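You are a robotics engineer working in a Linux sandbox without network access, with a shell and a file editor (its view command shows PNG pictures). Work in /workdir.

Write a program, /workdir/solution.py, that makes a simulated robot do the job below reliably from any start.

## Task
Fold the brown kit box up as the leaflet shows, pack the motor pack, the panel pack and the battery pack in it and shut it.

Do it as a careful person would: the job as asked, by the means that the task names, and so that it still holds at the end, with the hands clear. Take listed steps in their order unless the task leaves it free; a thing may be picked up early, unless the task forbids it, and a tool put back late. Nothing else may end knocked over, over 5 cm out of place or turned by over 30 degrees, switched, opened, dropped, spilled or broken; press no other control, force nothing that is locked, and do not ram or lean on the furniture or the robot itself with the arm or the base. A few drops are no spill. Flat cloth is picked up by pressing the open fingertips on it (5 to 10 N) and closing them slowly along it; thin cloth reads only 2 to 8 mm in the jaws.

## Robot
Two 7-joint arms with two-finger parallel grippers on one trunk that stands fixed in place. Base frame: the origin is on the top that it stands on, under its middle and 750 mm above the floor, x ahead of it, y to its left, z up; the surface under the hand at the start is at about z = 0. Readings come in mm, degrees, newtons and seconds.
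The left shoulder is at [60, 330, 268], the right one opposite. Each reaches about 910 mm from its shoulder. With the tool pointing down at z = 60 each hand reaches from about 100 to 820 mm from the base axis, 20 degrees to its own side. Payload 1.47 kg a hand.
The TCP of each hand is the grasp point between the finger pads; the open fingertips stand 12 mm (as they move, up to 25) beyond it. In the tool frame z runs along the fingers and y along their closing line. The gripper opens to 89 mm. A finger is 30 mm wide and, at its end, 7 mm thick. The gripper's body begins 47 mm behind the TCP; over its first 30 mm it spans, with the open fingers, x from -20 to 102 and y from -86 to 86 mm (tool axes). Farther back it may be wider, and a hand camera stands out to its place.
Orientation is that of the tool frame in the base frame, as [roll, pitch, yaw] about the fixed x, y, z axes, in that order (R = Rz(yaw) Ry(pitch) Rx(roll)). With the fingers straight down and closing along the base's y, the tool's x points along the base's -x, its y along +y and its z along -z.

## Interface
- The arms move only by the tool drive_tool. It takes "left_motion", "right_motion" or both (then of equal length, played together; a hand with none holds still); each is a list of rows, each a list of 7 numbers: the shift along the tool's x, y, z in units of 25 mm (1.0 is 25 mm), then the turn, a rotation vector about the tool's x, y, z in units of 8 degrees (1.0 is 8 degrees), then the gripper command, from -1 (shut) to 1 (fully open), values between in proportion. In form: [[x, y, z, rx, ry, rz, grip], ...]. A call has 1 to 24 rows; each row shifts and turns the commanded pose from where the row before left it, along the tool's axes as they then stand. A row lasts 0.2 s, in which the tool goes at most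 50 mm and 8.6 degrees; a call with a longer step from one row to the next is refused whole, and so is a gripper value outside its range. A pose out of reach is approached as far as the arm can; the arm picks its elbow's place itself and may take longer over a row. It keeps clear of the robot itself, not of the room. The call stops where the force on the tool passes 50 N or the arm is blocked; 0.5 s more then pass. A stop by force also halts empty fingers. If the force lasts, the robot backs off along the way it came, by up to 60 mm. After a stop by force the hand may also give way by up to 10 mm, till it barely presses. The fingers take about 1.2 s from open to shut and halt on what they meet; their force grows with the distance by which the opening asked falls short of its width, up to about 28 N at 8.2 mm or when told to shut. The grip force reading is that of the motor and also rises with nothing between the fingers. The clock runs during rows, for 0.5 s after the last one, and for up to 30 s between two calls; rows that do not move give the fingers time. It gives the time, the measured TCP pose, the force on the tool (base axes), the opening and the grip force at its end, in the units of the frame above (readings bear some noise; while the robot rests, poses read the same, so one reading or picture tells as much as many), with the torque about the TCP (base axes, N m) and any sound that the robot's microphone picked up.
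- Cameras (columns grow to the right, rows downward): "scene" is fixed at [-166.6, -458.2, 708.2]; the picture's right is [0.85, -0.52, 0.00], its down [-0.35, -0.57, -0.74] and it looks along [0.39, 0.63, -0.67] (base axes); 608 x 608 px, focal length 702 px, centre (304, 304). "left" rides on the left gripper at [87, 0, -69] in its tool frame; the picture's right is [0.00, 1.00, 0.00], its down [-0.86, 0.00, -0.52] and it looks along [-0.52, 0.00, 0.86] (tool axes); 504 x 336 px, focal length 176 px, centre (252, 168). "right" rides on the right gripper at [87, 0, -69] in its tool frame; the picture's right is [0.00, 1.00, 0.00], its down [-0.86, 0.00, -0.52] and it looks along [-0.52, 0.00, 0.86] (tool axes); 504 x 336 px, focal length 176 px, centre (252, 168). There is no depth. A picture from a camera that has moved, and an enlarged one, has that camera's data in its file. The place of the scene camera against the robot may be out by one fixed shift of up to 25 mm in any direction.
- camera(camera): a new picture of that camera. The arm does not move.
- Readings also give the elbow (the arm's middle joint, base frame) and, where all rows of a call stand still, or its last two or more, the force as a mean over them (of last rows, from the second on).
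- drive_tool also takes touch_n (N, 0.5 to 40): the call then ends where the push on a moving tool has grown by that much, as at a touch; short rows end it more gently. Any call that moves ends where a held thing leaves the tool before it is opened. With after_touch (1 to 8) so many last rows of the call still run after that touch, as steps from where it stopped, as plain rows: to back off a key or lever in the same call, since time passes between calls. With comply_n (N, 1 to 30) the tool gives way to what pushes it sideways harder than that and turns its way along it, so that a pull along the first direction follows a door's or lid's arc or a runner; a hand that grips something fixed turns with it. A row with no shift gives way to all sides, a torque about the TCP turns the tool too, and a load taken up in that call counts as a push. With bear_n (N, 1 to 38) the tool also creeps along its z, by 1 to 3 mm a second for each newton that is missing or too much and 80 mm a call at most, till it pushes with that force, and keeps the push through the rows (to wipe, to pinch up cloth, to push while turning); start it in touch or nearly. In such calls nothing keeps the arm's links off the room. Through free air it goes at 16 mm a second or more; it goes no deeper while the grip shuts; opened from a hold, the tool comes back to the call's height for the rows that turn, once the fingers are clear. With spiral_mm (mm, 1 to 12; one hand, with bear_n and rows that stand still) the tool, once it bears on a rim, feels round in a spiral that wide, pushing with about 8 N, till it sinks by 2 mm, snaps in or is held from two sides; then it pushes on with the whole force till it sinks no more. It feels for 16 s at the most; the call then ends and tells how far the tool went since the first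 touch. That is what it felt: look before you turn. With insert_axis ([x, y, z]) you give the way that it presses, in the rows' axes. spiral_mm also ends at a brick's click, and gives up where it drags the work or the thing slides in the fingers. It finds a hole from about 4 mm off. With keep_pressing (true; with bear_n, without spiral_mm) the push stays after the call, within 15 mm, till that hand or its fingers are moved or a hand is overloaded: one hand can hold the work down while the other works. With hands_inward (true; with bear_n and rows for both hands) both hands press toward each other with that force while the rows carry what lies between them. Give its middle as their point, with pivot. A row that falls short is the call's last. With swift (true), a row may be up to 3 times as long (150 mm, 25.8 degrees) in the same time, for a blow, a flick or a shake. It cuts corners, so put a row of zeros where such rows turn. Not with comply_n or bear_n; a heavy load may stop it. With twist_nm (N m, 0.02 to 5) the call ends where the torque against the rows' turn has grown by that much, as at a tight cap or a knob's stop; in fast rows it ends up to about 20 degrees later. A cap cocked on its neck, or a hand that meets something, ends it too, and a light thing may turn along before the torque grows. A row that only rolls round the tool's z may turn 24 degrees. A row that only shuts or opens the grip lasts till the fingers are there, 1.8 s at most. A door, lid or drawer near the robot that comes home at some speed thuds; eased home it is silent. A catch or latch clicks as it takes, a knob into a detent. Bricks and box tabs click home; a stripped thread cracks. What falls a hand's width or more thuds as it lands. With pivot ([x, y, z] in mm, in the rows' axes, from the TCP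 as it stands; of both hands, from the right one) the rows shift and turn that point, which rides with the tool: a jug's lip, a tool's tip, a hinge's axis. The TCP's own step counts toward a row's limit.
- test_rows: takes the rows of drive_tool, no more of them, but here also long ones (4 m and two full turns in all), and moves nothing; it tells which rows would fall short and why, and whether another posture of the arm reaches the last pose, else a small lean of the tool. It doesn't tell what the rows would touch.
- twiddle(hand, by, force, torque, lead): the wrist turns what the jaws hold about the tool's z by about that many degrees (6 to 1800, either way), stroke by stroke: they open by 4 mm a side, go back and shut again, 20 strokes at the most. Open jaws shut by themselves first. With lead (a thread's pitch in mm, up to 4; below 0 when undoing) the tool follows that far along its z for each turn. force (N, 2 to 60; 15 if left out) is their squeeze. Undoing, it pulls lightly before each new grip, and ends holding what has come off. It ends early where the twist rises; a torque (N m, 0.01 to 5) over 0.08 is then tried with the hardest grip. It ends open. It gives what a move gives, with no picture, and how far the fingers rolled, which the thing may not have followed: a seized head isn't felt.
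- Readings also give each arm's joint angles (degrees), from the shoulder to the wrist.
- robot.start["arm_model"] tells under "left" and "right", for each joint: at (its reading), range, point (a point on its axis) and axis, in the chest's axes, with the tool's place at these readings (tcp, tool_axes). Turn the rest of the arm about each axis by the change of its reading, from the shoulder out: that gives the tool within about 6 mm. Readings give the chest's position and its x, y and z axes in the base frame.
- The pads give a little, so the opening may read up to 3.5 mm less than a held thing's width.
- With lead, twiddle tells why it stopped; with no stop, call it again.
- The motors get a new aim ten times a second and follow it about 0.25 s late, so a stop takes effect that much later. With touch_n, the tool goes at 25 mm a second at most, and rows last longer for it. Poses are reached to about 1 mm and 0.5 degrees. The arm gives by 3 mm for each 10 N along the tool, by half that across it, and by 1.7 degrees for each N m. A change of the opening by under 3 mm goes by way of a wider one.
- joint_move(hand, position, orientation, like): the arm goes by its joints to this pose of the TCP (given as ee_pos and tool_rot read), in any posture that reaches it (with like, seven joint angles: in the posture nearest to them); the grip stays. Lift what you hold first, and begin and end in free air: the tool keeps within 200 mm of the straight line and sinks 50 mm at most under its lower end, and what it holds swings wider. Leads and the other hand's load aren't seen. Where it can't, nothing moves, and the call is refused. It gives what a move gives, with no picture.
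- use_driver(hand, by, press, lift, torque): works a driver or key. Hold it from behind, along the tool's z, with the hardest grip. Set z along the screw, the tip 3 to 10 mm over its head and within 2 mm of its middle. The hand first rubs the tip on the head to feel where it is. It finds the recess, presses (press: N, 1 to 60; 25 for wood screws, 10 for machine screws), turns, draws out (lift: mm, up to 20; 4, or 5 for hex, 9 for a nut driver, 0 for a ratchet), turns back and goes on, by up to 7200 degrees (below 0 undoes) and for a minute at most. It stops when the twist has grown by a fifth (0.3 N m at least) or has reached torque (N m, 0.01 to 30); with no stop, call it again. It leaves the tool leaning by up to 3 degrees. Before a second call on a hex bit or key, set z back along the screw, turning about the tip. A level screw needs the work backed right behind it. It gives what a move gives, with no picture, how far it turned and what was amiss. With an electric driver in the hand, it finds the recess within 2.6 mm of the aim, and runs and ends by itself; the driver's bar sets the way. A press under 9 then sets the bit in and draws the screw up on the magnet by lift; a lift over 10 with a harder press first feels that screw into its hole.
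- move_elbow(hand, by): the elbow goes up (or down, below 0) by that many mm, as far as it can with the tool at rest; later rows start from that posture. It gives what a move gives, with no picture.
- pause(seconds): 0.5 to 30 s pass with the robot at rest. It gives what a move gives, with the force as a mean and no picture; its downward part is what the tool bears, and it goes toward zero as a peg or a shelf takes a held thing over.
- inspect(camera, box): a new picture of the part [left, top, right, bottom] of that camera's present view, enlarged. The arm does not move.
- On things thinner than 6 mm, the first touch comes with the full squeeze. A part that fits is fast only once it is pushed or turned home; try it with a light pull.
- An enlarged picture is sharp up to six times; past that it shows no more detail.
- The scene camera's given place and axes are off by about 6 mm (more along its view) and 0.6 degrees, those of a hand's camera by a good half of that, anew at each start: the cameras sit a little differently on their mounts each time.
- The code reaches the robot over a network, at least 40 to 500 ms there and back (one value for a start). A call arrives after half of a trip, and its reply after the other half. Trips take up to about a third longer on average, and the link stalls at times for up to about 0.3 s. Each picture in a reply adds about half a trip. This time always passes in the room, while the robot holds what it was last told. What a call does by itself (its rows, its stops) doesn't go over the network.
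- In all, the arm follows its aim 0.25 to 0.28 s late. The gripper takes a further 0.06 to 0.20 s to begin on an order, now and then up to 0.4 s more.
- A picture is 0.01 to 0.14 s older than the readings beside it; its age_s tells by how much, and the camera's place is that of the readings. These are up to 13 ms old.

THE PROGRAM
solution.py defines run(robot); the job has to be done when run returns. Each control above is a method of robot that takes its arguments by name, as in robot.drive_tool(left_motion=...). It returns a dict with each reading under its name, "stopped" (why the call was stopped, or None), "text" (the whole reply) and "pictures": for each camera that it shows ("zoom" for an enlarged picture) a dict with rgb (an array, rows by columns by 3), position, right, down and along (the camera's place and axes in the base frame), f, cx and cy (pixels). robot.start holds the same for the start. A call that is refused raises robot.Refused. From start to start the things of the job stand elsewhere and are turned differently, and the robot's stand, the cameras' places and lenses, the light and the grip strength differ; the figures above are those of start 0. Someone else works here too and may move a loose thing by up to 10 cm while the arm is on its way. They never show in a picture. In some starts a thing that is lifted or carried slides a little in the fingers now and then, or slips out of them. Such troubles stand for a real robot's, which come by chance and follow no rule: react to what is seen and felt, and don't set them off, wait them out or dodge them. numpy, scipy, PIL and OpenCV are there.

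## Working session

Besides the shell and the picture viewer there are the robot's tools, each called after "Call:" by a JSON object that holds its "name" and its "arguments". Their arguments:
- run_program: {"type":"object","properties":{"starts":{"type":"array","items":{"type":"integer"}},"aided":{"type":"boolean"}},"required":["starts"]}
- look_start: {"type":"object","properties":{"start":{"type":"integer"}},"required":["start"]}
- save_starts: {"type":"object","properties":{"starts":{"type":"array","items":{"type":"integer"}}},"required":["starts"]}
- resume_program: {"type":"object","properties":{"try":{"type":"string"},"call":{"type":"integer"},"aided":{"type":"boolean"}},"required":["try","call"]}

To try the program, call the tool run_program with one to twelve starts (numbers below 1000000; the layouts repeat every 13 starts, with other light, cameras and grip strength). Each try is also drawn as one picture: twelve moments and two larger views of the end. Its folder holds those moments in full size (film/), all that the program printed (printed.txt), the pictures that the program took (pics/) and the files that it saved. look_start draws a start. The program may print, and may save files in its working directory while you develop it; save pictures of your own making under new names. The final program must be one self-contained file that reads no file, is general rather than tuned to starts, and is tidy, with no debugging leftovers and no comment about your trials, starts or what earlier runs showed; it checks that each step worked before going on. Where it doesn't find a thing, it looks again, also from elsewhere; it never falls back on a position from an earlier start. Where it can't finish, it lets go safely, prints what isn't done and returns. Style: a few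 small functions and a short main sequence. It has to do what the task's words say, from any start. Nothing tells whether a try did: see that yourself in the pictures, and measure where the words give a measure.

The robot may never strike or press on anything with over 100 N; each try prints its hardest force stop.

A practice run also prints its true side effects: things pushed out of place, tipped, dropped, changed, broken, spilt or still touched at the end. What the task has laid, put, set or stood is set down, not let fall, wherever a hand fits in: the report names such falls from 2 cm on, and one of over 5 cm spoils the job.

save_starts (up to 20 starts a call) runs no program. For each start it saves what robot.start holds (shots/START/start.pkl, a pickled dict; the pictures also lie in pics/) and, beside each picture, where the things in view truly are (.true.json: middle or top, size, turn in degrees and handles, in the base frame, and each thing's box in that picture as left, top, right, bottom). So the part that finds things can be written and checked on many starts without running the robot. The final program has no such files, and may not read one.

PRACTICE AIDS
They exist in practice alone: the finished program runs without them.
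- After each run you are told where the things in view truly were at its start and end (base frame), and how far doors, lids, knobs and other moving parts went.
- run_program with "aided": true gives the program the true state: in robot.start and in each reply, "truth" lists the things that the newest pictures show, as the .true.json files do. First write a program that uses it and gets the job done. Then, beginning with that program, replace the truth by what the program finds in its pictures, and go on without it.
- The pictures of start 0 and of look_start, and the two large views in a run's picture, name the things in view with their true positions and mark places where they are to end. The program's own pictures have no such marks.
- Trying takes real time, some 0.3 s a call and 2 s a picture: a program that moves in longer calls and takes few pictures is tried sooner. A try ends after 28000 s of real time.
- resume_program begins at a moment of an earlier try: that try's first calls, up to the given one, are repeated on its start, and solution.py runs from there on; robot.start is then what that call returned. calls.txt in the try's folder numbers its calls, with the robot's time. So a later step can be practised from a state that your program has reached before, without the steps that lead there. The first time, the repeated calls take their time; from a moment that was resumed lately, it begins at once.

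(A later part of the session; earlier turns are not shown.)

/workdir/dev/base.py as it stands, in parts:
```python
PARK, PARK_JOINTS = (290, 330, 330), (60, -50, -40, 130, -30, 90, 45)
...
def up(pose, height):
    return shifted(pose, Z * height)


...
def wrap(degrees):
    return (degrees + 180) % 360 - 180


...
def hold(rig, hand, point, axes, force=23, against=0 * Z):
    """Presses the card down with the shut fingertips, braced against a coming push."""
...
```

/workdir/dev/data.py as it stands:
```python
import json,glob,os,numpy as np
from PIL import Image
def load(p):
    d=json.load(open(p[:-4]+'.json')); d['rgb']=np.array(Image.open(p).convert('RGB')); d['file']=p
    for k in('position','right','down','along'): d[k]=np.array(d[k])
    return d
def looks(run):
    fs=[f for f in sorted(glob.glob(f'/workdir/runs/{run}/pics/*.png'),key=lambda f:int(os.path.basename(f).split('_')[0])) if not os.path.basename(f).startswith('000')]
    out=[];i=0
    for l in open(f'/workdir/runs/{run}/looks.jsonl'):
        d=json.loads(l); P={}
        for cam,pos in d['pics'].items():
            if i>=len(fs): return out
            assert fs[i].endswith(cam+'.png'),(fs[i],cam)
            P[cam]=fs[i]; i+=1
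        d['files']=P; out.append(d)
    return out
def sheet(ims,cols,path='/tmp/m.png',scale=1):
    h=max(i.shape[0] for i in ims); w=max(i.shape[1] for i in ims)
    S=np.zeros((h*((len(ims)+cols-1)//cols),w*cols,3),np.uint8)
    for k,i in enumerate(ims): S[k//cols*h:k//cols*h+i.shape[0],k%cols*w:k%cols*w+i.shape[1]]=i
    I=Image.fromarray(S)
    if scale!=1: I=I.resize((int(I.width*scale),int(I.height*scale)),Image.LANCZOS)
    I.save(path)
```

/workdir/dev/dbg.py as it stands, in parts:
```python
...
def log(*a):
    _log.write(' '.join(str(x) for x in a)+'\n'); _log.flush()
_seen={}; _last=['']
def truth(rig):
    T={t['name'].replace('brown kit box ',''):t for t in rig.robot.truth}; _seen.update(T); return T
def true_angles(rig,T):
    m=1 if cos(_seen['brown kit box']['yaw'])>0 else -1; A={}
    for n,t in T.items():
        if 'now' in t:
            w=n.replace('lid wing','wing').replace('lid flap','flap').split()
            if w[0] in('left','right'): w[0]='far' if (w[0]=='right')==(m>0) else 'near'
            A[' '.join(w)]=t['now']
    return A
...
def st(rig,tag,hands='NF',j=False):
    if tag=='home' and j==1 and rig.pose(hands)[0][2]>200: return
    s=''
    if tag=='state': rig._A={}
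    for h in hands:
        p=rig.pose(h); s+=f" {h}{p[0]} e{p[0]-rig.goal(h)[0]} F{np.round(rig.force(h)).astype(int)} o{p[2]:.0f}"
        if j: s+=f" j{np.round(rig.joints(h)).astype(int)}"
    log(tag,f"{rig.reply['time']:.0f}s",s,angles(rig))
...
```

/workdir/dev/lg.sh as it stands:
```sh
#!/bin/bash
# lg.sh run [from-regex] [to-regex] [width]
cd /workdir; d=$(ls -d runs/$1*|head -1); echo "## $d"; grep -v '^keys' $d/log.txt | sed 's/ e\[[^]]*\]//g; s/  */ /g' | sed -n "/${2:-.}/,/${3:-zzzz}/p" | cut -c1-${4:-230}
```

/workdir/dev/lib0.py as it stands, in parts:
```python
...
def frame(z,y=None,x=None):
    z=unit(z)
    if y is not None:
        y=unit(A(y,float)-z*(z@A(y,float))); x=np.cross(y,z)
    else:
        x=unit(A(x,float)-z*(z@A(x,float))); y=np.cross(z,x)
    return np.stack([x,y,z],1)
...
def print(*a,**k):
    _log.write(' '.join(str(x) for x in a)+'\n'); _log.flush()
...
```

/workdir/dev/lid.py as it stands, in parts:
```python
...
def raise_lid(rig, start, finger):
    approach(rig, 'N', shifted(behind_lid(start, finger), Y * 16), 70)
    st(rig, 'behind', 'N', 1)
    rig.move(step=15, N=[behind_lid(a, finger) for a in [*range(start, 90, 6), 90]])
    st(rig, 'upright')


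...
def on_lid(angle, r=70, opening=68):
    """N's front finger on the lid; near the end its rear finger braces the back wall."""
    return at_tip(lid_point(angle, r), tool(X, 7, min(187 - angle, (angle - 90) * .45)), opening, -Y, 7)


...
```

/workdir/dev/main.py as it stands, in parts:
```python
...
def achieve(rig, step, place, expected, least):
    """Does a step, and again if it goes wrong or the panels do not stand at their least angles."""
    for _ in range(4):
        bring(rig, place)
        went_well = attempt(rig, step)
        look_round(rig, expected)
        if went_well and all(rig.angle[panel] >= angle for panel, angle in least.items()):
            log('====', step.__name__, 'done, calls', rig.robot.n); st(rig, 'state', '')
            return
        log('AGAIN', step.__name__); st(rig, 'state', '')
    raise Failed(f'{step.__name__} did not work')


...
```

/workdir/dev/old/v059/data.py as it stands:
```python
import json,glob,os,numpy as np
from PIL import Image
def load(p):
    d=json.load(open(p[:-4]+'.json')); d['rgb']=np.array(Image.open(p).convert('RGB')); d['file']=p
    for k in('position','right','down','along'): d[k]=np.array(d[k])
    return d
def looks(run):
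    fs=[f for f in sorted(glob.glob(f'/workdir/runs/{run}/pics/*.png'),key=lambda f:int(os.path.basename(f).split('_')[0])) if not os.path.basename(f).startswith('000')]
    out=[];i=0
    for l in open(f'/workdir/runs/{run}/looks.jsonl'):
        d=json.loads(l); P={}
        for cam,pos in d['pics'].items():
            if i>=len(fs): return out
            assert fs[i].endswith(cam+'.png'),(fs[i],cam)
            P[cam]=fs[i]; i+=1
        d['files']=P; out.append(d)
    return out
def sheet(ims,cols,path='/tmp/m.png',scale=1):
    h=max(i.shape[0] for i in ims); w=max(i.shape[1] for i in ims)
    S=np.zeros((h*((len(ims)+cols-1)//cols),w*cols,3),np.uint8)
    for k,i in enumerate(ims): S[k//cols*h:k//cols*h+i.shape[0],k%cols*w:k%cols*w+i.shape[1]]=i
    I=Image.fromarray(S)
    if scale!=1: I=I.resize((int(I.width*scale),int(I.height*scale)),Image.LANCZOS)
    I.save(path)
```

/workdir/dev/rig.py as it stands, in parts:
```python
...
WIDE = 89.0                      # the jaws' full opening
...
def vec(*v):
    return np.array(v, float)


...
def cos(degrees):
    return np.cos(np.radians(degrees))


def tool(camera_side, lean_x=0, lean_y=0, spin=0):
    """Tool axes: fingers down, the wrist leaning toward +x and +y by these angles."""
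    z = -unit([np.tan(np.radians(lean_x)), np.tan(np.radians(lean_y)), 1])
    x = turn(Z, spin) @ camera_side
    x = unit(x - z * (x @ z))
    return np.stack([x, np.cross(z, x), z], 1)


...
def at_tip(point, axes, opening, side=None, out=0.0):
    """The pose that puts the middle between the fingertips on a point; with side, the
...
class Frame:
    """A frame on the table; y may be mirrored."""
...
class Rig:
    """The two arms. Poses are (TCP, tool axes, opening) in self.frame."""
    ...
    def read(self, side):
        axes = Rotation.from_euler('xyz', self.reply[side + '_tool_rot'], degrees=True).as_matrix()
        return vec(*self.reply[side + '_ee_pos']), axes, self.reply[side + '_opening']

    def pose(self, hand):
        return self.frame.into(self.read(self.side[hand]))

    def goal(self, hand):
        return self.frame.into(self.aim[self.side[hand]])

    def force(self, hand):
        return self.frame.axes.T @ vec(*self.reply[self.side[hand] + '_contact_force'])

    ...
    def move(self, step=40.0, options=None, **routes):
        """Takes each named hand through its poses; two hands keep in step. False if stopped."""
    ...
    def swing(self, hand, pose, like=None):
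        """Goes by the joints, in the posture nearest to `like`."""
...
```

```bash
cd /workdir; sed -n 455,461p runs/061_start33/calls.txt; cat > dev/x2.py <<'E'

def setup(robot):
    rig=Rig(robot); truth(rig)
    for c in('left','right'): rig.robot.camera(camera=c)
    t=_seen['brown kit box']; m=1 if cos(t['yaw'])>0 else -1
    rig.frame=Frame(t['centre'][0],t['centre'][1],wrap(t['yaw']-(180 if m<0 else 0)),m)
    rig.side={'N':'left','F':'right'} if m>0 else {'N':'right','F':'left'}
    rig.angle.update(true_angles(rig,_seen)); st(rig,'state',j=1)
    return rig
def pic(rig,tag,*cams):
    from PIL import Image
    for c in cams:
        if c=='zoom':
            p=rig.robot.start['pictures']['scene'] if 'scene' in rig.robot.start['pictures'] else None
            if not hasattr(rig,'sc'): rig.sc=rig.robot.camera(camera='scene')['pictures']['scene']
            p=rig.sc; d=rig.frame.origin+Z*80-p['position']; u=p['cx']+p['f']*(d@p['right'])/(d@p['along']); v=p['cy']+p['f']*(d@p['down'])/(d@p['along']); k=p['f']*190/(d@p['along'])
            r=rig.robot.inspect(camera='scene',box=[int(np.clip(x,0,608)) for x in(u-k,v-k,u+k,v+k)])['pictures']['zoom']
        else: r=rig.robot.camera(camera=rig.side[c])['pictures'][rig.side[c]]
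        Image.fromarray(r['rgb']).save(f'p_{tag}_{c}.png')
    for n in('lid','flap','back wall'): log('     ',n,_seen[n].get('now'),rig.frame.axes.T@(vec(*_seen[n]['centre'])-rig.frame.origin))
def look(rig,expected=None): pass
E
cat > dev/x3.py <<'E'
def run(robot):
    rig=setup(robot)
    hold(rig, 'F', (40, -69, 55), tool(-X, 3, -25), 12)
    raise_lid(rig, 30, -1)
    for b in (120,132,148):
        rig.move(step=15, N=[on_lid(a, 98 - (a - 90) * .3, 80) for a in [*range({120:96,132:126,148:138}[b], b, 6), b, b]])
        st(rig, 'over %d'%b, 'NF', 1); pic(rig,b,'zoom','N','F')
E
cat > dev/bx.sh <<'E'
#!/bin/bash
cd /workdir; dev/mk.sh dev/rig.py dev/dbg.py dev/see.py dev/base.py dev/look.py dev/tray.py dev/lid.py dev/packs.py dev/main.py dev/dbg2.py dev/x2.py ${1:-dev/x3.py}
E
chmod +x dev/bx.sh; dev/bx.sh
```

```text
455 682.3 s camera
456 683.2 s drive_tool
457 686.2 s drive_tool
458 686.2 s camera
459 686.3 s camera
460 691.5 s drive_tool
461 691.6 s camera
```

Call:
{"name": "resume_program", "arguments": {"try": "061_start33", "call": 459, "aided": true}}

```text
start 33: the program crashed; ended at 712 s after 17 calls; force stops 2, the hardest at 64 N; side effects: kit box roll is still touched; picture: runs/062_start33/film.png
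truly, at the start (base frame, mm): brown kit box middle [70.0, -152.0, 2.0], turned -177.0 degrees; motor pack middle [216.0, 192.0, 22.0], turned 105.0 degrees; brown kit box inside top [70.0, -153.0, 3.0], turned -177.0 degrees; panel pack middle [139.0, 178.0, 17.0], turned 96.0 degrees; battery pack middle [62.0, 164.0, 18.0], turned 108.0 degrees; pack board middle [139.0, 178.0, 4.0], turned 100.0 degrees; brown kit box left front ear middle [185.0, -47.0, 2.0], turned to -0.0 degrees (shut 90.0, open 0.0)
truly, at the end (base frame, mm): brown kit box middle [236.0, -14.0, 2.0], turned 180.0 degrees; motor pack middle [214.0, 195.0, 22.0], turned 103.0 degrees; brown kit box inside top [236.0, -16.0, 3.0], turned 180.0 degrees; panel pack middle [137.0, 184.0, 17.0], turned 94.0 degrees; battery pack middle [60.0, 172.0, 18.0], turned 106.0 degrees; brown kit box wall top middle [236.0, 55.0, 50.0], turned to 88.7 degrees (shut 90.0, open 0.0); brown kit box front wall middle [236.0, 58.0, 26.0], turned to 89.6 degrees (shut 90.0, open 0.0); brown kit box inner wall middle [236.0, 51.0, 26.0], turned to 90.5 degrees (shut 90.0, open 0.0); brown kit box left side middle [332.0, -14.0, 26.0], turned to 91.6 degrees (shut 90.0, open 0.0); brown kit box left back ear middle [305.0, -81.0, 25.0], turned to 91.8 degrees (shut 90.0, open 0.0); brown kit box back wall middle [236.0, -110.0, 2.0], turned to -0.1 degrees (shut 90.0, open 0.0); brown kit box right side middle [140.0, -14.0, 26.0], turned to 91.5 degrees (shut 90.0, open 0.0); brown kit box lid middle [236.0, -200.0, 2.0], turned to 0.1 degrees (shut 90.0, open 0.0); brown kit box left lid wing middle [346.0, -203.0, 2.0], turned to 0.5 degrees (shut 90.0, open 0.0); brown kit box right back ear middle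 [140.0, -109.0, 26.0], turned to 0.4 degrees (shut 90.0, open 0.0); pack board middle [137.0, 184.0, 4.0], turned 98.0 degrees
truly, parts that move: brown kit box left front ear turns from 90 (shut) to 0 (open) degrees: -0 at the start, -21.6 to 148.9 on the way, 89.6 at the end; brown kit box left lid wing turns from 90 (shut) to 0 (open) degrees: 0 at the start, 0 to 0.5 on the way, 0.5 at the end; brown kit box left back ear turns from 90 (shut) to 0 (open) degrees: 0 at the start, -21.6 to 172 on the way, 91.8 at the end; brown kit box lid turns from 90 (shut) to 0 (open) degrees: 0 at the start, -0.2 to 2.1 on the way, 0.1 at the end; brown kit box left side turns from 90 (shut) to 0 (open) degrees: 0 at the start, 0 to 145.1 on the way, 91.6 at the end; brown kit box lid flap turns from 90 (shut) to 0 (open) degrees: 0 at the start, 0 to 0.2 on the way, -0 at the end; brown kit box back wall turns from 90 (shut) to 0 (open) degrees: -0 at the start, -0.6 to 5.4 on the way, -0.1 at the end; brown kit box front wall turns from 90 (shut) to 0 (open) degrees: -0 at the start, -0.1 to 90.7 on the way, 89.6 at the end
Traceback (most recent call last):
  File "solution.py", line 1267, in run
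    st(rig, 'over %d'%b, 'NF', 1); pic(rig,b,'zoom','N','F')
                                   ~~~^^^^^^^^^^^^^^^^^^^^^^
  File "solution.py", line 1259, in pic
    for n in('lid','flap','back wall'): log('     ',n,_seen[n].get('now'),rig.frame.axes.T@(vec(*_seen[n]['centre'])-rig.frame.origin))
                                                      ~~~~~^^^
KeyError: 'flap'
```

```bash
cd /workdir; for s in 26 27 28 29 30 33 34 35; do echo $s $(grep -E '====' runs/061_start$s/log.txt | sed 's/==== //; s/ done, calls//' | tr '\n' ' '); done; for s in 30 26; do dev/lg.sh 061_start$s 'pack_box done' 'zzz' 200 | grep -E '^(over|F gone|braced|flap in|16|F off|home|AGAIN|====)' | head -30 | sed 's/ j\[[^]]*\]//g'; done
```

```text
26 survey 64 far_side 102 near_side 147 front_wall 174 roll_wall 208 back_ears 257 clear_the_way 262 near_wing 307 far_wing 334 fold_flap 356 back_wall 387 pack_box 458
27 survey 66 far_side 101 near_side 145 front_wall 170 roll_wall 254 back_ears 302 clear_the_way 307 near_wing 348 far_wing 376 fold_flap 397 back_wall 425 pack_box 503
28 survey 77 far_side 114 near_side 158 front_wall 183 roll_wall 256 back_ears 305 clear_the_way 310 near_wing 352 far_wing 380 fold_flap 402 back_wall 431 pack_box 523
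29 survey 62 far_side 97 near_side 144 front_wall 167 roll_wall 213 back_ears 261 clear_the_way 266 near_wing 310 far_wing 339 fold_flap 363 back_wall 392 pack_box 460
30 survey 79 far_side 114 near_side 162 front_wall 189 roll_wall 248 back_ears 295 clear_the_way 300 near_wing 345 far_wing 372 fold_flap 395 back_wall 422 pack_box 516 shut_lid 613
33 survey 62 far_side 103 near_side 147 front_wall 172 roll_wall 214 back_ears 263 clear_the_way 268 near_wing 310 far_wing 338 fold_flap 362 back_wall 391 pack_box 459
34 survey 64 far_side 101 near_side 145 front_wall 169 roll_wall 227 back_ears 276 clear_the_way 303 near_wing 348 far_wing 375 fold_flap 397 back_wall 424 pack_box 502
35 survey 64 far_side 101 near_side 146 front_wall 169 roll_wall 203 back_ears 250 clear_the_way 255 near_wing 299 far_wing 326 fold_flap 349 back_wall 378 pack_box 450
==== pack_box done, calls 516
over 824s N[53.5 52.3 90.2] F[2 1 4] o84 F[ 41.6 -80.1 73.8] F[-2 -3 12] o0 bw=90 lid=40 box[ 3 -1 2] 0
F gone 826s N[52.3 52.6 89.2] F[0 1 2] o82 F[ 47.8 -114.4 101.2] F[0 0 0] o0 flap=57 box[ 1 -8 2] -2
braced 827s N[53.7 53.7 76.8] F[0 1 2] o68 lid=54 box[ 0 -16 1] -6
flap in 829s N[55. 53.2 77.9] F[0 2 5] o71 F[ 46.4 -70.1 97.5] F[ 1 -2 0] o0 bw=86 flap=100 lid=47 box[ 0 -18 2] -6
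163 830s N[54.1 51.7 75. ] F[1 2 2] o70 F[ 46.7 -74.2 85.4] F[-1 -5 3] o0 bw=79 flap=95 lid=60 box[ 0 -18 2] -6
168 832s N[53.9 48.6 73.8] F[0 1 5] o71 F[ 46.5 -77. 82. ] F[-1 -5 5] o0 box[ 0 -17 2] -6
F off 834s N[53.7 48.8 72.9] F[0 1 3] o70 F[ 47.5 -120.6 108.8] F[1 0 1] o0 bw=90 flap=67 box[ 0 -17 2] -6
home 835s N[53.4 45.7 69.4] F[1 0 4] o69 lid=76 box[ 0 -17 2] -6
AGAIN shut_lid
over 951s N[51.1 53.7 86.9] F[0 1 2] o80 F[ 40.3 -80. 73.8] F[-1 0 12] o0 bw=86 lid=64 box[ 2 -1 2] 0
F gone 953s N[51.1 53.7 86.9] F[0 1 1] o80 F[ 46.8 -113. 100.6] F[ 1 0 -1] o0 box[ 2 -1 2] 0
braced 954s N[51.8 53.3 73.5] F[0 1 1] o66 bw=90 lid=69 box[ 2 -1 2] 0
flap in 956s N[51.7 54.6 73.8] F[2 8 1] o68 F[ 45.7 -72. 99.5] F[-1 -7 1] o0 bw=87 flap=98 lid=72 box[ 2 -1 2] 0
163 958s N[52.2 52.6 72.2] F[2 6 2] o69 F[ 45.8 -73.3 83.4] F[-2 -5 0] o0 flap=102 lid=76 box[3 2 2] 0
168 960s N[52.4 49.1 71.8] F[0 5 5] o69 F[ 45.3 -76.8 78.3] F[ 0 -3 -1] o0 bw=90 flap=97 box[3 1 2] 0
F off 961s N[52.4 48.3 71.1] F[0 1 3] o68 F[ 46.7 -122.6 109.5] F[0 0 0] o0 box[3 1 2] 0
home 964s N[53. 44.6 65.9] F[-1 -1 1] o68 flap=87 lid=93 box[2 0 2] -1
==== shut_lid done, calls 613
==== pack_box done, calls 458
over 793s N[52.5 54.2 87.7] F[0 1 5] o82 F[ 42.9 -78.9 74. ] F[ 1 -2 9] o0 bw=91 lid=40 box[ 0 -3 2] -0
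F gone 794s N[51.4 54.1 86.6] F[0 1 2] o82 F[ 43.3 -113.5 99.9] F[ 0 -1 0] o0 flap=59 box[ -3 -14 2] -4
braced 796s N[51.8 53.8 74. ] F[0 3 1] o69 lid=31 box[-10 -30 2] -10
flap in 798s N[52. 53.8 75. ] F[1 3 3] o70 F[ 46.3 -72.3 98.5] F[ 0 -1 0] o0 bw=88 flap=68 lid=18 box[-12 -36 2] -12
163 800s N[52.6 52.4 71.8] F[1 3 3] o70 F[ 46.9 -71.3 84.6] F[ 0 -1 0] o0 box[-13 -37 2] -12
168 801s N[52.1 49.8 69.8] F[1 1 0] o69 F[ 46.1 -75.7 81.8] F[0 0 0] o0 flap=64 box[-18 -46 2] -15
F off 802s N[52.4 49.5 69.9] F[0 1 0] o68 F[ 45.1 -120.2 108.8] F[ 0 -1 0] o0 bw=81 fwg=89 box[-23 -55 2] -19
home 804s N[52.3 44.9 66.6] F[1 1 1] o68 lid=22 box[-25 -58 2] -20
AGAIN shut_lid
over 929s N[52. 52.8 90.3] F[2 1 4] o83 F[ 42.1 -79.5 73.9] F[ 0 -4 9] o0 bw=90 flap=62 lid=40 box[ 1 -2 2] 1
F gone 930s N[50.9 52.7 89.1] F[1 1 2] o81 F[ 48.8 -113.4 100.6] F[ 0 0 -1] o0 flap=55 box[ -1 -10 2] -2
braced 932s N[53.1 52.8 76.7] F[0 2 2] o69 lid=36 box[ -5 -23 2] -8
flap in 934s N[53.4 53. 77. ] F[2 3 3] o70 F[ 44.7 -68.3 98.8] F[-2 -2 2] o0 flap=109 lid=26 box[ -5 -24 2] -8
163 936s N[51.9 50.4 75.1] F[1 4 5] o70 F[ 44.6 -71.4 84.5] F[-1 -3 1] o0 flap=126 lid=32 box[ -5 -24 2] -8
168 937s N[51.8 48.8 75.1] F[0 4 8] o70 F[ 44.7 -76. 78.8] F[ 0 -4 0] o0 flap=131 box[ -5 -24 2] -8
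F off 938s N[51.4 48.5 73.2] F[1 2 2] o69 F[ 45.2 -121.1 107.9] F[1 1 0] o0 flap=72 lid=39 box[ -5 -25 1] -8
home 940s N[52.4 44. 68.8] F[1 0 4] o70 lid=53 box[ -5 -27 2] -8
AGAIN shut_lid
over 1005s N[52.8 55.2 88.4] F[1 2 4] o82 F[ 41.7 -78.4 74.2] F[-1 -4 11] o0 bw=82 flap=56 lid=52 box[ 0 -2 2] -0
F gone 1006s N[51.7 55.3 87. ] F[0 1 1] o81 F[ 47.3 -113.7 100.9] F[-1 1 0] o0 bw=90 lid=46 box[-1 -6 1] -1
braced 1008s N[53. 56. 74.8] F[-1 1 3] o68 lid=60 box[ -1 -10 2] -3
flap in 1010s N[53.9 55.5 76.6] F[0 1 5] o70 F[ 46. -70.9 98.4] F[ 0 -2 0] o0 bw=81 flap=106 box[ -1 -10 2] -3
163 1012s N[53.4 51.8 73.3] F[1 1 3] o70 F[ 46.2 -73.2 85.5] F[ 0 -2 0] o0 flap=99 box[ -1 -10 2] -3
168 1013s N[53.5 49. 72.3] F[0 0 6] o70 F[ 46. -75.9 81.1] F[ 0 -1 -1] o0 fbe=90 lid=63 box[ -1 -10 2] -3
F off 1015s N[53.4 49.3 70.9] F[0 1 2] o69 F[ 45.7 -120.7 109.3] F[ 0 -1 0] o0 bw=90 flap=72 box[ -1 -10 2] -3
home 1016s N[52.8 45.8 66.8] F[-1 0 4] o69 flap=68 lid=79 box[ -1 -10 2] -3
AGAIN shut_lid
```

View /workdir/runs/061_start30/film.png

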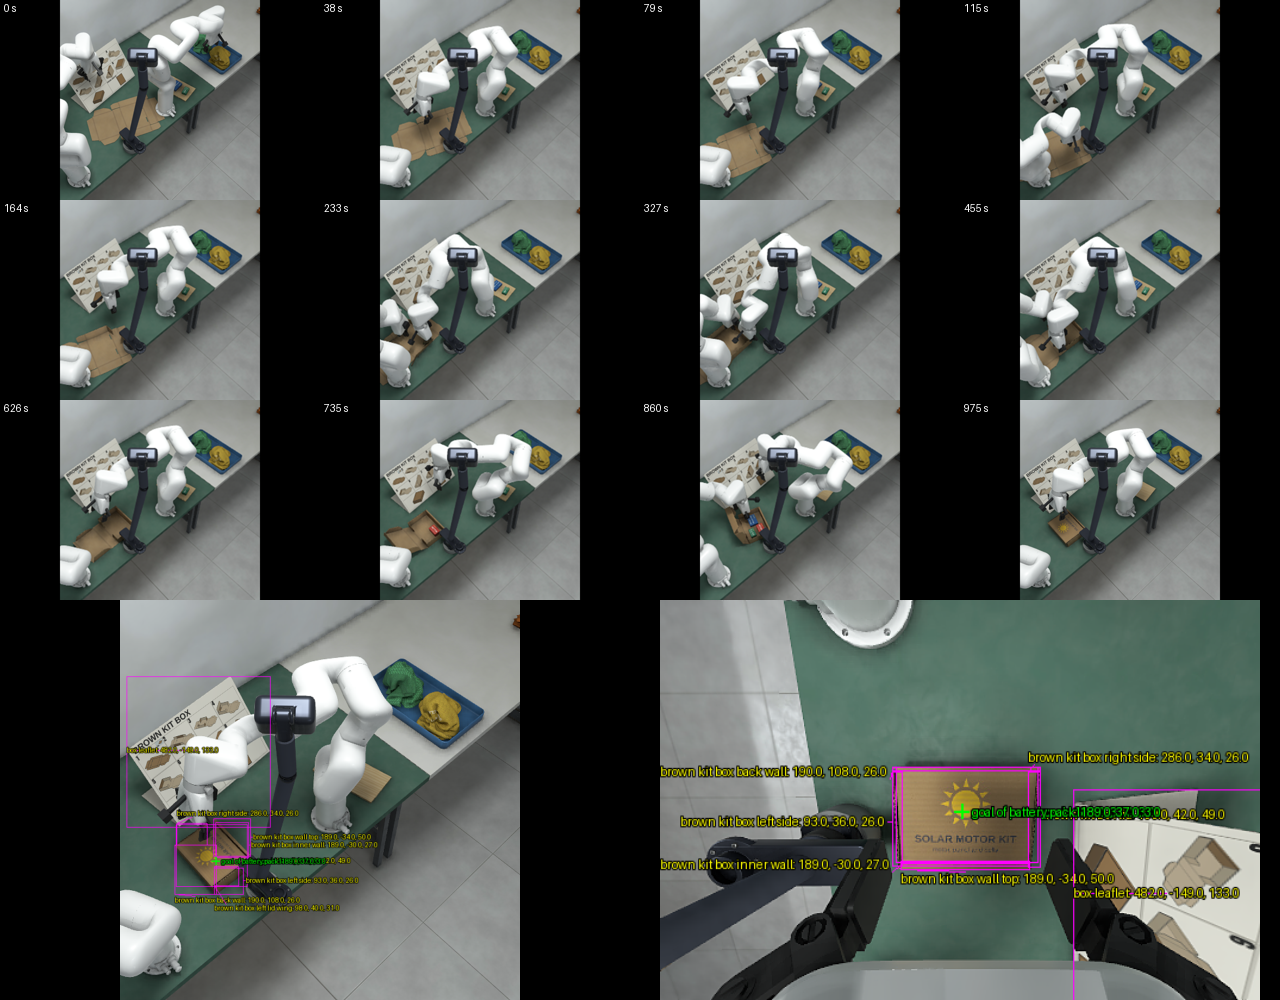

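```bash
cd /workdir; for d in $(ls -d runs/0[1-5]* | sort -V); do [ -f $d/log.txt ] || continue; n=$(grep -cE 'lid=(6[0-9]|[7-9][0-9])' $d/log.txt); [ $n -gt 0 ] && echo "$d $n flapmax $(grep -oE 'flap=[0-9]+' $d/log.txt | cut -d= -f2 | sort -n | tail -1) last $(grep -oE ' lid=[0-9]+' $d/log.txt | tail -1) $(grep -oE 'bw=[0-9]+' $d/log.txt | tail -1) $(grep -oE 'flap=[0-9]+' $d/log.txt | tail -1)"; done | head -50; ls dev/old; sed -n '/^def shut_lid/,/^PACKS/p' runs/057_start0/solution.py
```

```text
runs/055_start3 8 flapmax  last  lid=95 bw=88 
runs/057_start0 11 flapmax 124 last  lid=48 bw=40 flap=42
runs/057_start4 19 flapmax 128 last  lid=47 bw=24 flap=41
runs/057_start6 12 flapmax 127 last  lid=55 bw=21 flap=45
runs/057_start7 17 flapmax 133 last  lid=51 bw=20 flap=71
runs/057_start10 17 flapmax 126 last  lid=53 bw=21 flap=44
runs/059_start0 6 flapmax 131 last  lid=95 bw=88 flap=84
runs/059_start5 4 flapmax 128 last  lid=43 bw=49 flap=68
runs/059_start11 7 flapmax 128 last  lid=95 bw=88 flap=84
base.py
dbg.py
lid.py
r.py
rig.py
see_v1.py
tray.py
v059
def shut_lid(rig):
    hold(rig, 'F', (-55, -70, 55), tool(X, 0, -17), 12)

    def face(angle, lean=0, opening=80):
        return at_tip(lid_point(angle, 98), tool(X, 0, lean), opening, Y)

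    def straddle(angle, flap):
        span = lid_point(angle, 98) - lid_point(angle, 132.7, 0) - 25 * slope(angle + flap) - 1.5 * slope(angle + flap - 90)
        return face(angle, -azimuth(span[1:]), np.linalg.norm(span))
    raise_lid(rig, 30)
    rig.move(step=15, N=[face(a, (a - 90) * .2) for a in range(96, 127, 6)])
    st(rig, 'over', 'NF', 1)
    here = jaws(rig.pose('F'), 0)
    rig.move(F=[here, up(here, 14), shifted(here, vec(30, -40, 50))])
    make_room(rig)
    st(rig, 'F gone', 'N')
    look(rig)
    rig.move(step=15, N=[face(133, 11), face(140, 15), face(140, 17, 68), straddle(140, 55), straddle(140, 55)])
    st(rig, 'astride', 'N')
    for a, f in ((143, 70), (147, 85), (153, 100), (159, 114), (163, 114), (167, 114)):
        rig.move(step=6, N=[straddle(a, f)])
        st(rig, f'{a} {f}', 'N')
    rig.move(step=6, N=[straddle(167, 100), straddle(167, 85), straddle(167, 60), face(168, 6, 56)])
    st(rig, 'released', 'N')
    rig.move(step=4, N=[face(175, 6, 56), face(181, 6, 56)])
    st(rig, 'home', 'N', 1)
    rig.move(step=10, N=[up(rig.goal('N'), 20), up(rig.goal('N'), 100)])


PACKS = {'motor pack': ((62, 40, 28), (-40, -24)), 'panel pack': ((74, 52, 18), (41, -5)), 'battery pack': ((56, 33, 19), (-40, 26))}
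```

```bash
cd /workdir; dev/lg.sh 057_start4 'pack_box done' 'AGAIN' 220 | sed 's/ j\[[^]]*\]//g' | head -22; for d in $(ls -d runs/0[1-5]* | sort -V); do grep -lE 'lid[ =]+(8|9)[0-9]' $d/printed.txt $d/log.txt 2>/dev/null; done | tr '\n' ' '; cat dev/old/lid.py | sed -n '/def fold_flap/,$p' | head -90
```

```text
## runs/057_start4
==== pack_box done, calls 445
state 728s bw=34 fbe=90 ffe=90 fs=90 fwg=94 flap=65 fw=89 iw=90 nbe=92 nfe=90 ns=89 nwg=93 wt=89 box[0 0 2] 0
bring [2. 1. 0.] 0.0
hold 736s F[-54.1 -76.1 74.1] F[-2 -2 10] o0 box[1 0 2] 0
behind 740s N[ 51.6 205.3 97.4] F[0 0 1] o80 box[1 0 2] 0
upright 745s N[ 50.4 33.8 164.6] F[0 1 0] o80 F[-54. -75.8 74.1] F[-1 -2 10] o0 lid=7 box[1 0 2] 0
over 747s N[ 49.8 -21.8 150.5] F[-1 1 2] o81 F[-53.9 -75.8 74.1] F[-2 -1 9] o0 lid=34 box[1 0 2] 0
F gone 750s N[ 49.9 -21.4 150.7] F[1 1 1] o80 bw=90 box[ 1 -1 2] 0
astride 752s N[ 49.9 -22.2 144. ] F[ 1 -1 2] o55 flap=76 lid=45 box[ 0 -7 2] -3
143 70 754s N[ 49.7 -27.1 136.5] F[ 0 -1 1] o52 flap=95 box[ 0 -9 2] -2
 ! 459 stopped in row 2 (left hand): the held thing left the tool
147 85 757s N[ 49.8 -33.6 127. ] F[-1 -1 2] o41 flap=100 lid=56 box[ 0 -5 1] 0
 ! 461 stopped in row 3 (left hand): the held thing left the tool
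153 100 759s N[ 50. -39.5 114.2] F[ 0 -1 1] o42 flap=94 lid=64 box[0 2 2] 1
159 114 761s N[ 50.4 -46. 101.5] F[ 0 -1 1] o37 flap=88 lid=71 box[0 9 2] 0
 ! 464 stopped in row 2 (left hand): the held thing left the tool
163 114 764s N[ 49.9 -49.4 95.3] F[-2 1 5] o37 flap=82 lid=75 box[ 0 11 2] 0
 ! 466 left hand out of reach, approached as far as the arm can: row 1 (row 1: the arm would meet the other arm; short by 4.0 mm and 2.0 degrees)
167 114 765s N[ 49.9 -49.4 95.3] F[-2 2 5] o37 box[ 0 11 2] 0
released 767s N[ 50. -45.4 105. ] F[0 0 1] o56 flap=65 box[ 0 11 2] 0
home 769s N[ 50.7 -51.9 77. ] F[-3 6 14] o58 flap=3 lid=88 box[ 0 11 2] 0
runs/055_start3/log.txt runs/057_start0/log.txt runs/057_start4/log.txt runs/057_start6/log.txt runs/057_start7/log.txt runs/057_start10/log.txt runs/059_start0/log.txt runs/059_start11/log.txt def fold_flap(rig):
    true_frame(rig)
    travel(rig, 'N', at_tip(vec(70, 300, 120), tool(X, 10), 45)); st(rig, 'N over', 'N', 1)
    let_go(rig, 'F', 70)
    hold(rig, 'F', (40, 132, 3), tool(X, 0, -8))
    flap = Panel(rig, 'N', vec(52, 252.6, 1.5), Y, 39.9, X, (10, 0))
    flap.crack()
    flap.fold(variant(rig, 125, 140, 170))
def slope(angle):
    return vec(0, cos(angle), sin(angle))
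def lid_point(angle, r, off=1.5):
    """A point on the lid's outer face; the back wall takes the first 90 degrees."""
    return BACK + 48.2 * slope(min(angle, 90)) + r * slope(angle) + off * slope(angle - 90) + X * 50
def behind_lid(angle):
    down = np.interp(angle, [12, 45, 90], [5, 12, 34])
    return at_tip(lid_point(angle, 132.7) - Z * down, tool(X, np.interp(angle, [50, 80], [10, 0])), 80, Y)
def raise_lid(rig, start):
    approach(rig, 'N', shifted(behind_lid(start), Y * 16), 70); st(rig, 'behind', 'N', 1)
    rig.move(step=15, N=[behind_lid(a) for a in range(start, 91, 6)]); st(rig, 'upright')
def back_wall(rig):
    true_frame(rig)
    let_go(rig, 'F', 80)
    hold(rig, 'F', (-40, -25, 3), tool(X, 0, -5), 15)
    pinch(rig, 'N', (52, 252.6, 14), tool(X, 10), 56, 60)
    start = rig.goal('N')
    def at(angle):
        return shifted(about(start, vec(0, 252.6, 1.5), X, max(0, angle - 40) * .6), 180.9 * (slope(angle) - Y))
    rig.move(step=20, N=[at(b) for b in range(5, 66, 5)]); st(rig, f'lifted', 'N')
    rig.move(N=[at(a) for a in range(60, 19, -8)]); st(rig, 'lowered', 'N')
    unpinch(rig, 'N', 80, 60); st(rig, 'let go', 'N')
    raise_lid(rig, 12)
    rig.move(N=[shifted(behind_lid(90), -4 * Y)] * 8); st(rig, 'held', 'N')
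    rig.move(step=20, N=[*[behind_lid(a) for a in range(84, 29, -6)], shifted(behind_lid(30), Y * 16), shifted(behind_lid(30), vec(0, 16, 120))]); st(rig, 'left', 'N')
    let_go(rig, 'F', 90)
    true_frame(rig)
    rig.move(F=[at_tip(vec(-30, -90, 150), tool(X), 0)])
    pinch(rig, 'N', (96.3, 20, 14), tool(-Y), 40)
    carry(rig, 'N', (183, 38, 0), 3)
    unpinch(rig, 'N', 40, 200)
    travel(rig, 'N', at_tip(vec(110, 270, 240), tool(X), 80)); st(rig, 'N parked', 'N', 1)
PACKS = {'panel pack': ((74, 52, 18), (41, -5)), 'motor pack': ((62, 40, 28), (-40, -24)), 'battery pack': ((56, 33, 19), (-40, 26))}
def pack_all(rig):
    true_frame(rig)
    for name, (size, place) in PACKS.items():
        if name not in _seen: log('unseen', name); continue
        t = _seen[name]
        c = rig.frame.axes.T @ (vec(*t['centre']) - rig.frame.origin) * vec(1, 1, 0)
        along = rig.frame.axes.T @ vec(cos(t['yaw']), sin(t['yaw']), 0)
        away = c - arm_base(rig, 'F')
        along = along * np.sign(along @ away)
        lean = next((a for a in range(0, 26, 2) if np.linalg.norm(away + along * 248 * sin(a)) > 235), 26)
        axes = turn(Z, azimuth(along)) @ tool(X, lean)
        low = max(4 + 15 * sin(lean), size[2] - 15)
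        grip = at_tip(c + Z * (8 + low), axes, size[1])
        log(name, 'lean', lean, 'r', np.linalg.norm(away))
        approach(rig, 'F', jaws(grip, size[1] + 26), 110, [jaws(grip, 0)] * 3); st(rig, 'pinched', 'F', 1)
        there = jaws(at_tip(vec(*place, 3 + low), tool(X, lean), size[1]), 0)
        rig.carrying = True
        rig.move(F=[up(rig.goal('F'), 100)])
        approach(rig, 'F', up(there, 10), 90); st(rig, 'over', 'F', 1)
        rig.move(F=[up(there, -3)], options={'touch_n': 3}); st(rig, 'down', 'F')
        rig.carrying = False
        unpinch(rig, 'F', size[1] + 7, 110)
        truth(rig); t = _seen[name]; log(name, rig.frame.axes.T @ (vec(*t['centre']) - rig.frame.origin), t['yaw'], t['tilt'])
        if abs(rig.reply[rig.side['F'] + '_joint angles'][2]) > 30:
            rig.swing('F', at_tip(vec(0, -20, 170), tool(X), 60), [70, 0, 0, 130, 0, 50, 70])
def shut_lid(rig):
    true_frame(rig)
    hold(rig, 'F', (-45, -70, 55), tool(X, 0, -25), 12)
    def face(angle, lean=0, opening=80):
        return at_tip(lid_point(angle, 98), tool(X, 0, lean), opening, Y)
    def straddle(angle, flap):
        span = lid_point(angle, 98) - lid_point(angle, 132.7, 0) - 25 * slope(angle + flap) - 1.5 * slope(angle + flap - 90)
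        return face(angle, -azimuth(span[1:]), np.linalg.norm(span))
    raise_lid(rig, 30)
    rig.move(step=15, N=[face(a, (a - 90) * .2) for a in range(96, 127, 6)]); st(rig, 'over', 'NF', 1)
    rig.move(F=[shifted(rig.goal('F'), vec(0, -8, 14)), shifted(rig.goal('F'), vec(10, -50, 70))])
    travel(rig, 'F', bench(rig, (290, -400, 250), tool(X))); st(rig, 'F gone', 'N')
    rig.move(step=15, N=[face(133, 11), face(140, 15), face(140, 17, 68), straddle(140, 55), straddle(140, 55)]); st(rig, 'astride', 'N')
    zoom(rig, (0, 0, 60), 130, rig.scene)
    for a, f in ((143, 70), (147, 85), (153, 100), (159, 114), (163, 114), (167, 114)):
        rig.move(step=6, N=[straddle(a, f)]); st(rig, f'{a} {f}', 'N')
        if a in (159, 167): zoom(rig, (0, 0, 60), 130, rig.scene)
    rig.move(step=6, N=[straddle(167, 100), straddle(167, 85), straddle(167, 60), face(168, 6, 56)]); st(rig, 'released', 'N')
    rig.move(step=4, N=[face(175, 6, 56), face(183, 6, 56)]); st(rig, 'home', 'N', 1)
    rig.move(step=10, N=[up(rig.goal('N'), 20), up(rig.goal('N'), 100)]); st(rig, 'clear', 'N')
    rig.reply = rig.robot.pause(seconds=10); st(rig, 'later', 'N')
```

```bash
cd /workdir; cat > /tmp/d.py <<'E'
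exec(open('/workdir/dev/t0.py').read())
fs=sorted(glob.glob('/workdir/runs/062_start33/p_*.png')); print(fs)
ims=[np.array(Image.open(f).convert('RGB')) for f in fs]
L=looks('059_start2'); im=load(L[0]['files']['right'])['rgb']
print(glob.glob('/workdir/runs/061_start33/film/*'))
E
python3 /tmp/d.py; ls start0/pics; ls *.png *.md 2>/dev/null
```

```text
['/workdir/runs/062_start33/p_120_F.png', '/workdir/runs/062_start33/p_120_N.png', '/workdir/runs/062_start33/p_120_zoom.png']
['/workdir/runs/061_start33/film/03_100s.png', '/workdir/runs/061_start33/film/05_215s.png', '/workdir/runs/061_start33/film/02_63s.png', '/workdir/runs/061_start33/film/07_375s.png', '/workdir/runs/061_start33/film/10_752s.png', '/workdir/runs/061_start33/film/09_678s.png', '/workdir/runs/061_start33/film/00_0s.png', '/workdir/runs/061_start33/film/01_38s.png', '/workdir/runs/061_start33/film/11_862s.png', '/workdir/runs/061_start33/film/08_519s.png', '/workdir/runs/061_start33/film/04_147s.png', '/workdir/runs/061_start33/film/06_270s.png']
000_left.json
000_left.png
000_right.json
000_right.png
000_scene.json
000_scene.png
```

```bash
cd /workdir; for d in runs/054* runs/055*; do echo $d $(grep -oE ' (lf|flap)=[0-9]+' $d/log.txt | tr -d '\n' | cut -c1-200) '|' $(grep -oE ' lid=[0-9]+' $d/log.txt | tail -2); done; tail -22 runs/055_start3/log.txt | sed 's/ j\[[^]]*\]//g; s/ e\[[^]]*\]//g; s/  */ /g' | cut -c1-170
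```

```text
runs/054_start0 |
runs/054_start11 lf=32 lf=11 lf=142 lf=73 lf=73 lf=90 lf=7 lf=44 lf=29 lf=29 lf=29 lf=29 | lid=10 lid=2
runs/054_start3 lf=30 lf=10 lf=141 lf=72 lf=72 | lid=2 lid=2
runs/054_start8 lf=30 lf=10 lf=141 lf=73 lf=73 | lid=2 lid=2
runs/055_start0 |
runs/055_start1 |
runs/055_start11 |
runs/055_start2 |
runs/055_start3 lf=32 lf=12 lf=127 lf=65 lf=65 lf=90 lf=37 lf=70 lf=65 lf=65 lf=65 lf=65 lf=65 lf=65 lf=65 lf=65 lf=65 lf=65 lf=65 lf=65 lf=65 lf=65 lf=65 lf=65 lf=71 lf=84 lf=89 lf=93 lf=99 lf=97 lf=97 lf=92 lf=85 | lid=95 lid=95
runs/055_start5 |
runs/055_start7 |
runs/055_start8 lf=31 lf=11 lf=140 lf=72 lf=72 lf=90 lf=37 lf=70 lf=70 lf=70 lf=72 lf=72 lf=72 lf=72 lf=72 lf=72 lf=72 lf=72 lf=72 lf=72 lf=77 lf=72 lf=72 lf=72 | lid=34 lid=34
runs/055_start9 lf=32 lf=11 lf=172 lf=93 lf=93 lf=89 lf=37 lf=71 lf=70 lf=70 lf=77 lf=77 lf=78 lf=78 lf=78 lf=78 lf=78 lf=78 lf=78 lf=78 lf=78 lf=78 lf=78 lf=78 lf=78 lf=78 lf=82 lf=82 lf=82 | lid=35 lid=34
down 439s F[-39.2 26.3 33. ] F[-0.7 -0.5 0.5] o33 bw=26 fw=89 iw=91 nbe=94 nfe=90 ns=90 lid=7 fbe=91 ffe=90 fs=90 wt=88 box[0 0 2] 0 t0
battery pack [-41.6 25.7 13. ] -179.0 0
==== pack_all done, calls 211
lean 448s F[-43.5 -79. 73. ] F[-0.5 -2.4 17.5] o0 bw=26 fw=90 iw=91 nbe=94 nfe=90 ns=90 lf=65 ffe=90 fs=90 wt=88 box[0 0 2] 0 t0
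behind 451s N[ 52.8 206.4 95.6] F[-0. -0.5 0.1] o80 bw=26 fw=90 iw=91 nfe=90 nlw=93 ns=90 lid=7 lf=65 ffe=90 flw=94 wt=88 box[0 0 2] 0 t0
upright 456s N[ 50.2 32.3 165.4] F[-0.5 1.1 -0.2] o80 F[-43.5 -79. 72.9] F[-0.1 -2.2 16.2] o0 fw=90 iw=91 nfe=90 nlw=93 ns=90 lid=20 lf=65 fbe=91 ffe=90 flw=94 wt=88 box[
over 458s N[ 49.8 -22.9 150. ] F[ 0.1 -0.1 1. ] o80 F[-43.5 -79. 72.9] F[-0.2 -1.5 15.8] o0 fw=90 iw=91 nfe=90 nlw=93 ns=90 lid=34 lf=65 ffe=90 flw=94 fs=90 wt=88 box[0 0
F gone 463s N[ 49.5 -22.7 149.8] F[-0. -0.1 0.7] o80 bw=91 fw=89 iw=91 nlw=93 lid=34 lf=65 fbe=91 ffe=90 flw=94 fs=90 wt=88 box[ 0 -1 2] -1 t0
astride 464s N[ 50.7 -22.1 144.1] F[ 1.1 -0.4 2.2] o54 bw=90 fw=89 iw=91 nlw=93 lid=46 lf=71 fbe=91 ffe=90 flw=94 fs=90 wt=88 box[ 1 -5 2] -3 t0
143 70 466s N[ 49.3 -27.4 137. ] F[ 0.3 -0.4 1.1] o52 bw=90 fw=89 iw=91 nlw=93 lid=49 lf=84 fbe=91 ffe=90 flw=94 fs=90 wt=88 box[ 0 -5 2] -3 t0
147 85 467s N[ 50.7 -33.8 126.8] F[ 2.7 -0.3 1.8] o47 bw=91 fw=89 iw=91 nlw=93 lid=55 lf=89 fbe=91 ffe=90 flw=94 fs=90 wt=88 box[ 1 -1 2] -1 t0
 ! 225 stopped in row 3 (left hand): the held thing left the tool; the commanded pose is now the measured one
153 100 470s N[ 50.5 -40.2 115.5] F[-0.5 -0.2 0.6] o42 bw=90 fw=89 iw=91 nfe=90 lid=62 lf=93 fbe=91 ffe=90 flw=94 fs=90 wt=88 box[0 2 2] 0 t0
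 ! 227 stopped in row 3 (left hand): the held thing left the tool; the commanded pose is now the measured one
159 114 473s N[ 50.3 -45.4 101.1] F[-0.6 -1.4 0.9] o36 bw=90 fw=89 iw=91 nfe=90 lid=70 lf=99 fbe=91 ffe=90 flw=94 fs=90 wt=88 box[-1 6 2] 0 t0
163 114 474s N[ 49.5 -48.2 93.9] F[-0.9 -1. 0.7] o36 bw=90 fw=89 iw=91 nfe=90 lid=73 lf=97 fbe=91 ffe=90 flw=94 fs=90 wt=88 box[-2 7 2] 0 t0
167 114 475s N[ 50.1 -51.2 86. ] F[-0. -0.4 1.1] o36 bw=90 fw=89 iw=91 nfe=90 lid=77 lf=97 fbe=91 ffe=90 flw=94 fs=90 wt=88 box[-1 7 2] 0 t0
released 477s N[ 50.6 -49.8 95.2] F[0.6 1. 0.5] o56 bw=86 fw=89 iw=91 nfe=90 lid=82 lf=92 fbe=89 ffe=90 flw=94 fs=90 wt=88 box[0 4 2] -1 t0
home 479s N[ 50.2 -51.8 71.5] F[ 1.6 -0.3 3.9] o56 bw=88 fw=89 iw=91 nfe=90 lid=95 lf=85 fbe=90 ffe=90 flw=94 fs=90 wt=88 box[0 4 2] -1 t0
clear 482s N[ 48.8 -50.9 170.1] F[-0.6 -0.1 0.5] o56 bw=88 fw=89 iw=91 nfe=90 lid=95 lf=85 fbe=89 ffe=90 flw=94 fs=90 wt=88 box[0 4 2] -1 t0
later 493s N[ 48.6 -51.1 169.9] F[-0.3 0. 0.4] o56 bw=88 fw=89 iw=91 nfe=90 lid=95 lf=85 fbe=89 ffe=90 flw=94 fs=90 wt=88 box[0 4 2] -1 t0
==== shut_lid done, calls 236
```

```bash
cd /workdir; cat > dev/x3.py <<'E'
def run(robot):
    from PIL import Image
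    rig=Rig(robot)
    rig.move(**{hand: [up(rig.goal(hand), max(1, 350 - rig.goal(hand)[0][2]))] for hand in 'NF'})
    rig.swing('N', at_tip(vec(*PARK), tool(X), WIDE), PARK_JOINTS)
    for lean,side,out in ((8,-Y,7),(25,-Y,7),(-8,-Y,7),(-25,-Y,0)):
        # the lower finger on the table
        s=-Y if lean<0 else Y
        P=lambda z: at_tip(vec(310,380,z),tool(X,0,lean),75,s,7)
        rig.move(N=[P(30),P(6)])
        o=''
        for z in (1,-1,-3,-5,-8,-12):
            try: rig.move(N=[P(z),P(z)])
            except Failed: break
            o+=f" | {z} {rig.pose('N')[0][2]-P(0)[0][2]:.1f} F{np.round(rig.force('N')).astype(int)[1:]} o{rig.pose('N')[2]:.0f}"
            if rig.force('N')[2]>15: break
        print(lean,o); Image.fromarray(rig.robot.camera(camera='left')['pictures']['left']['rgb']).save(f'p{lean}.png')
        rig.move(N=[P(30)])
        if lean==25: break
E
dev/bx.sh
```

```text
(no output)
```

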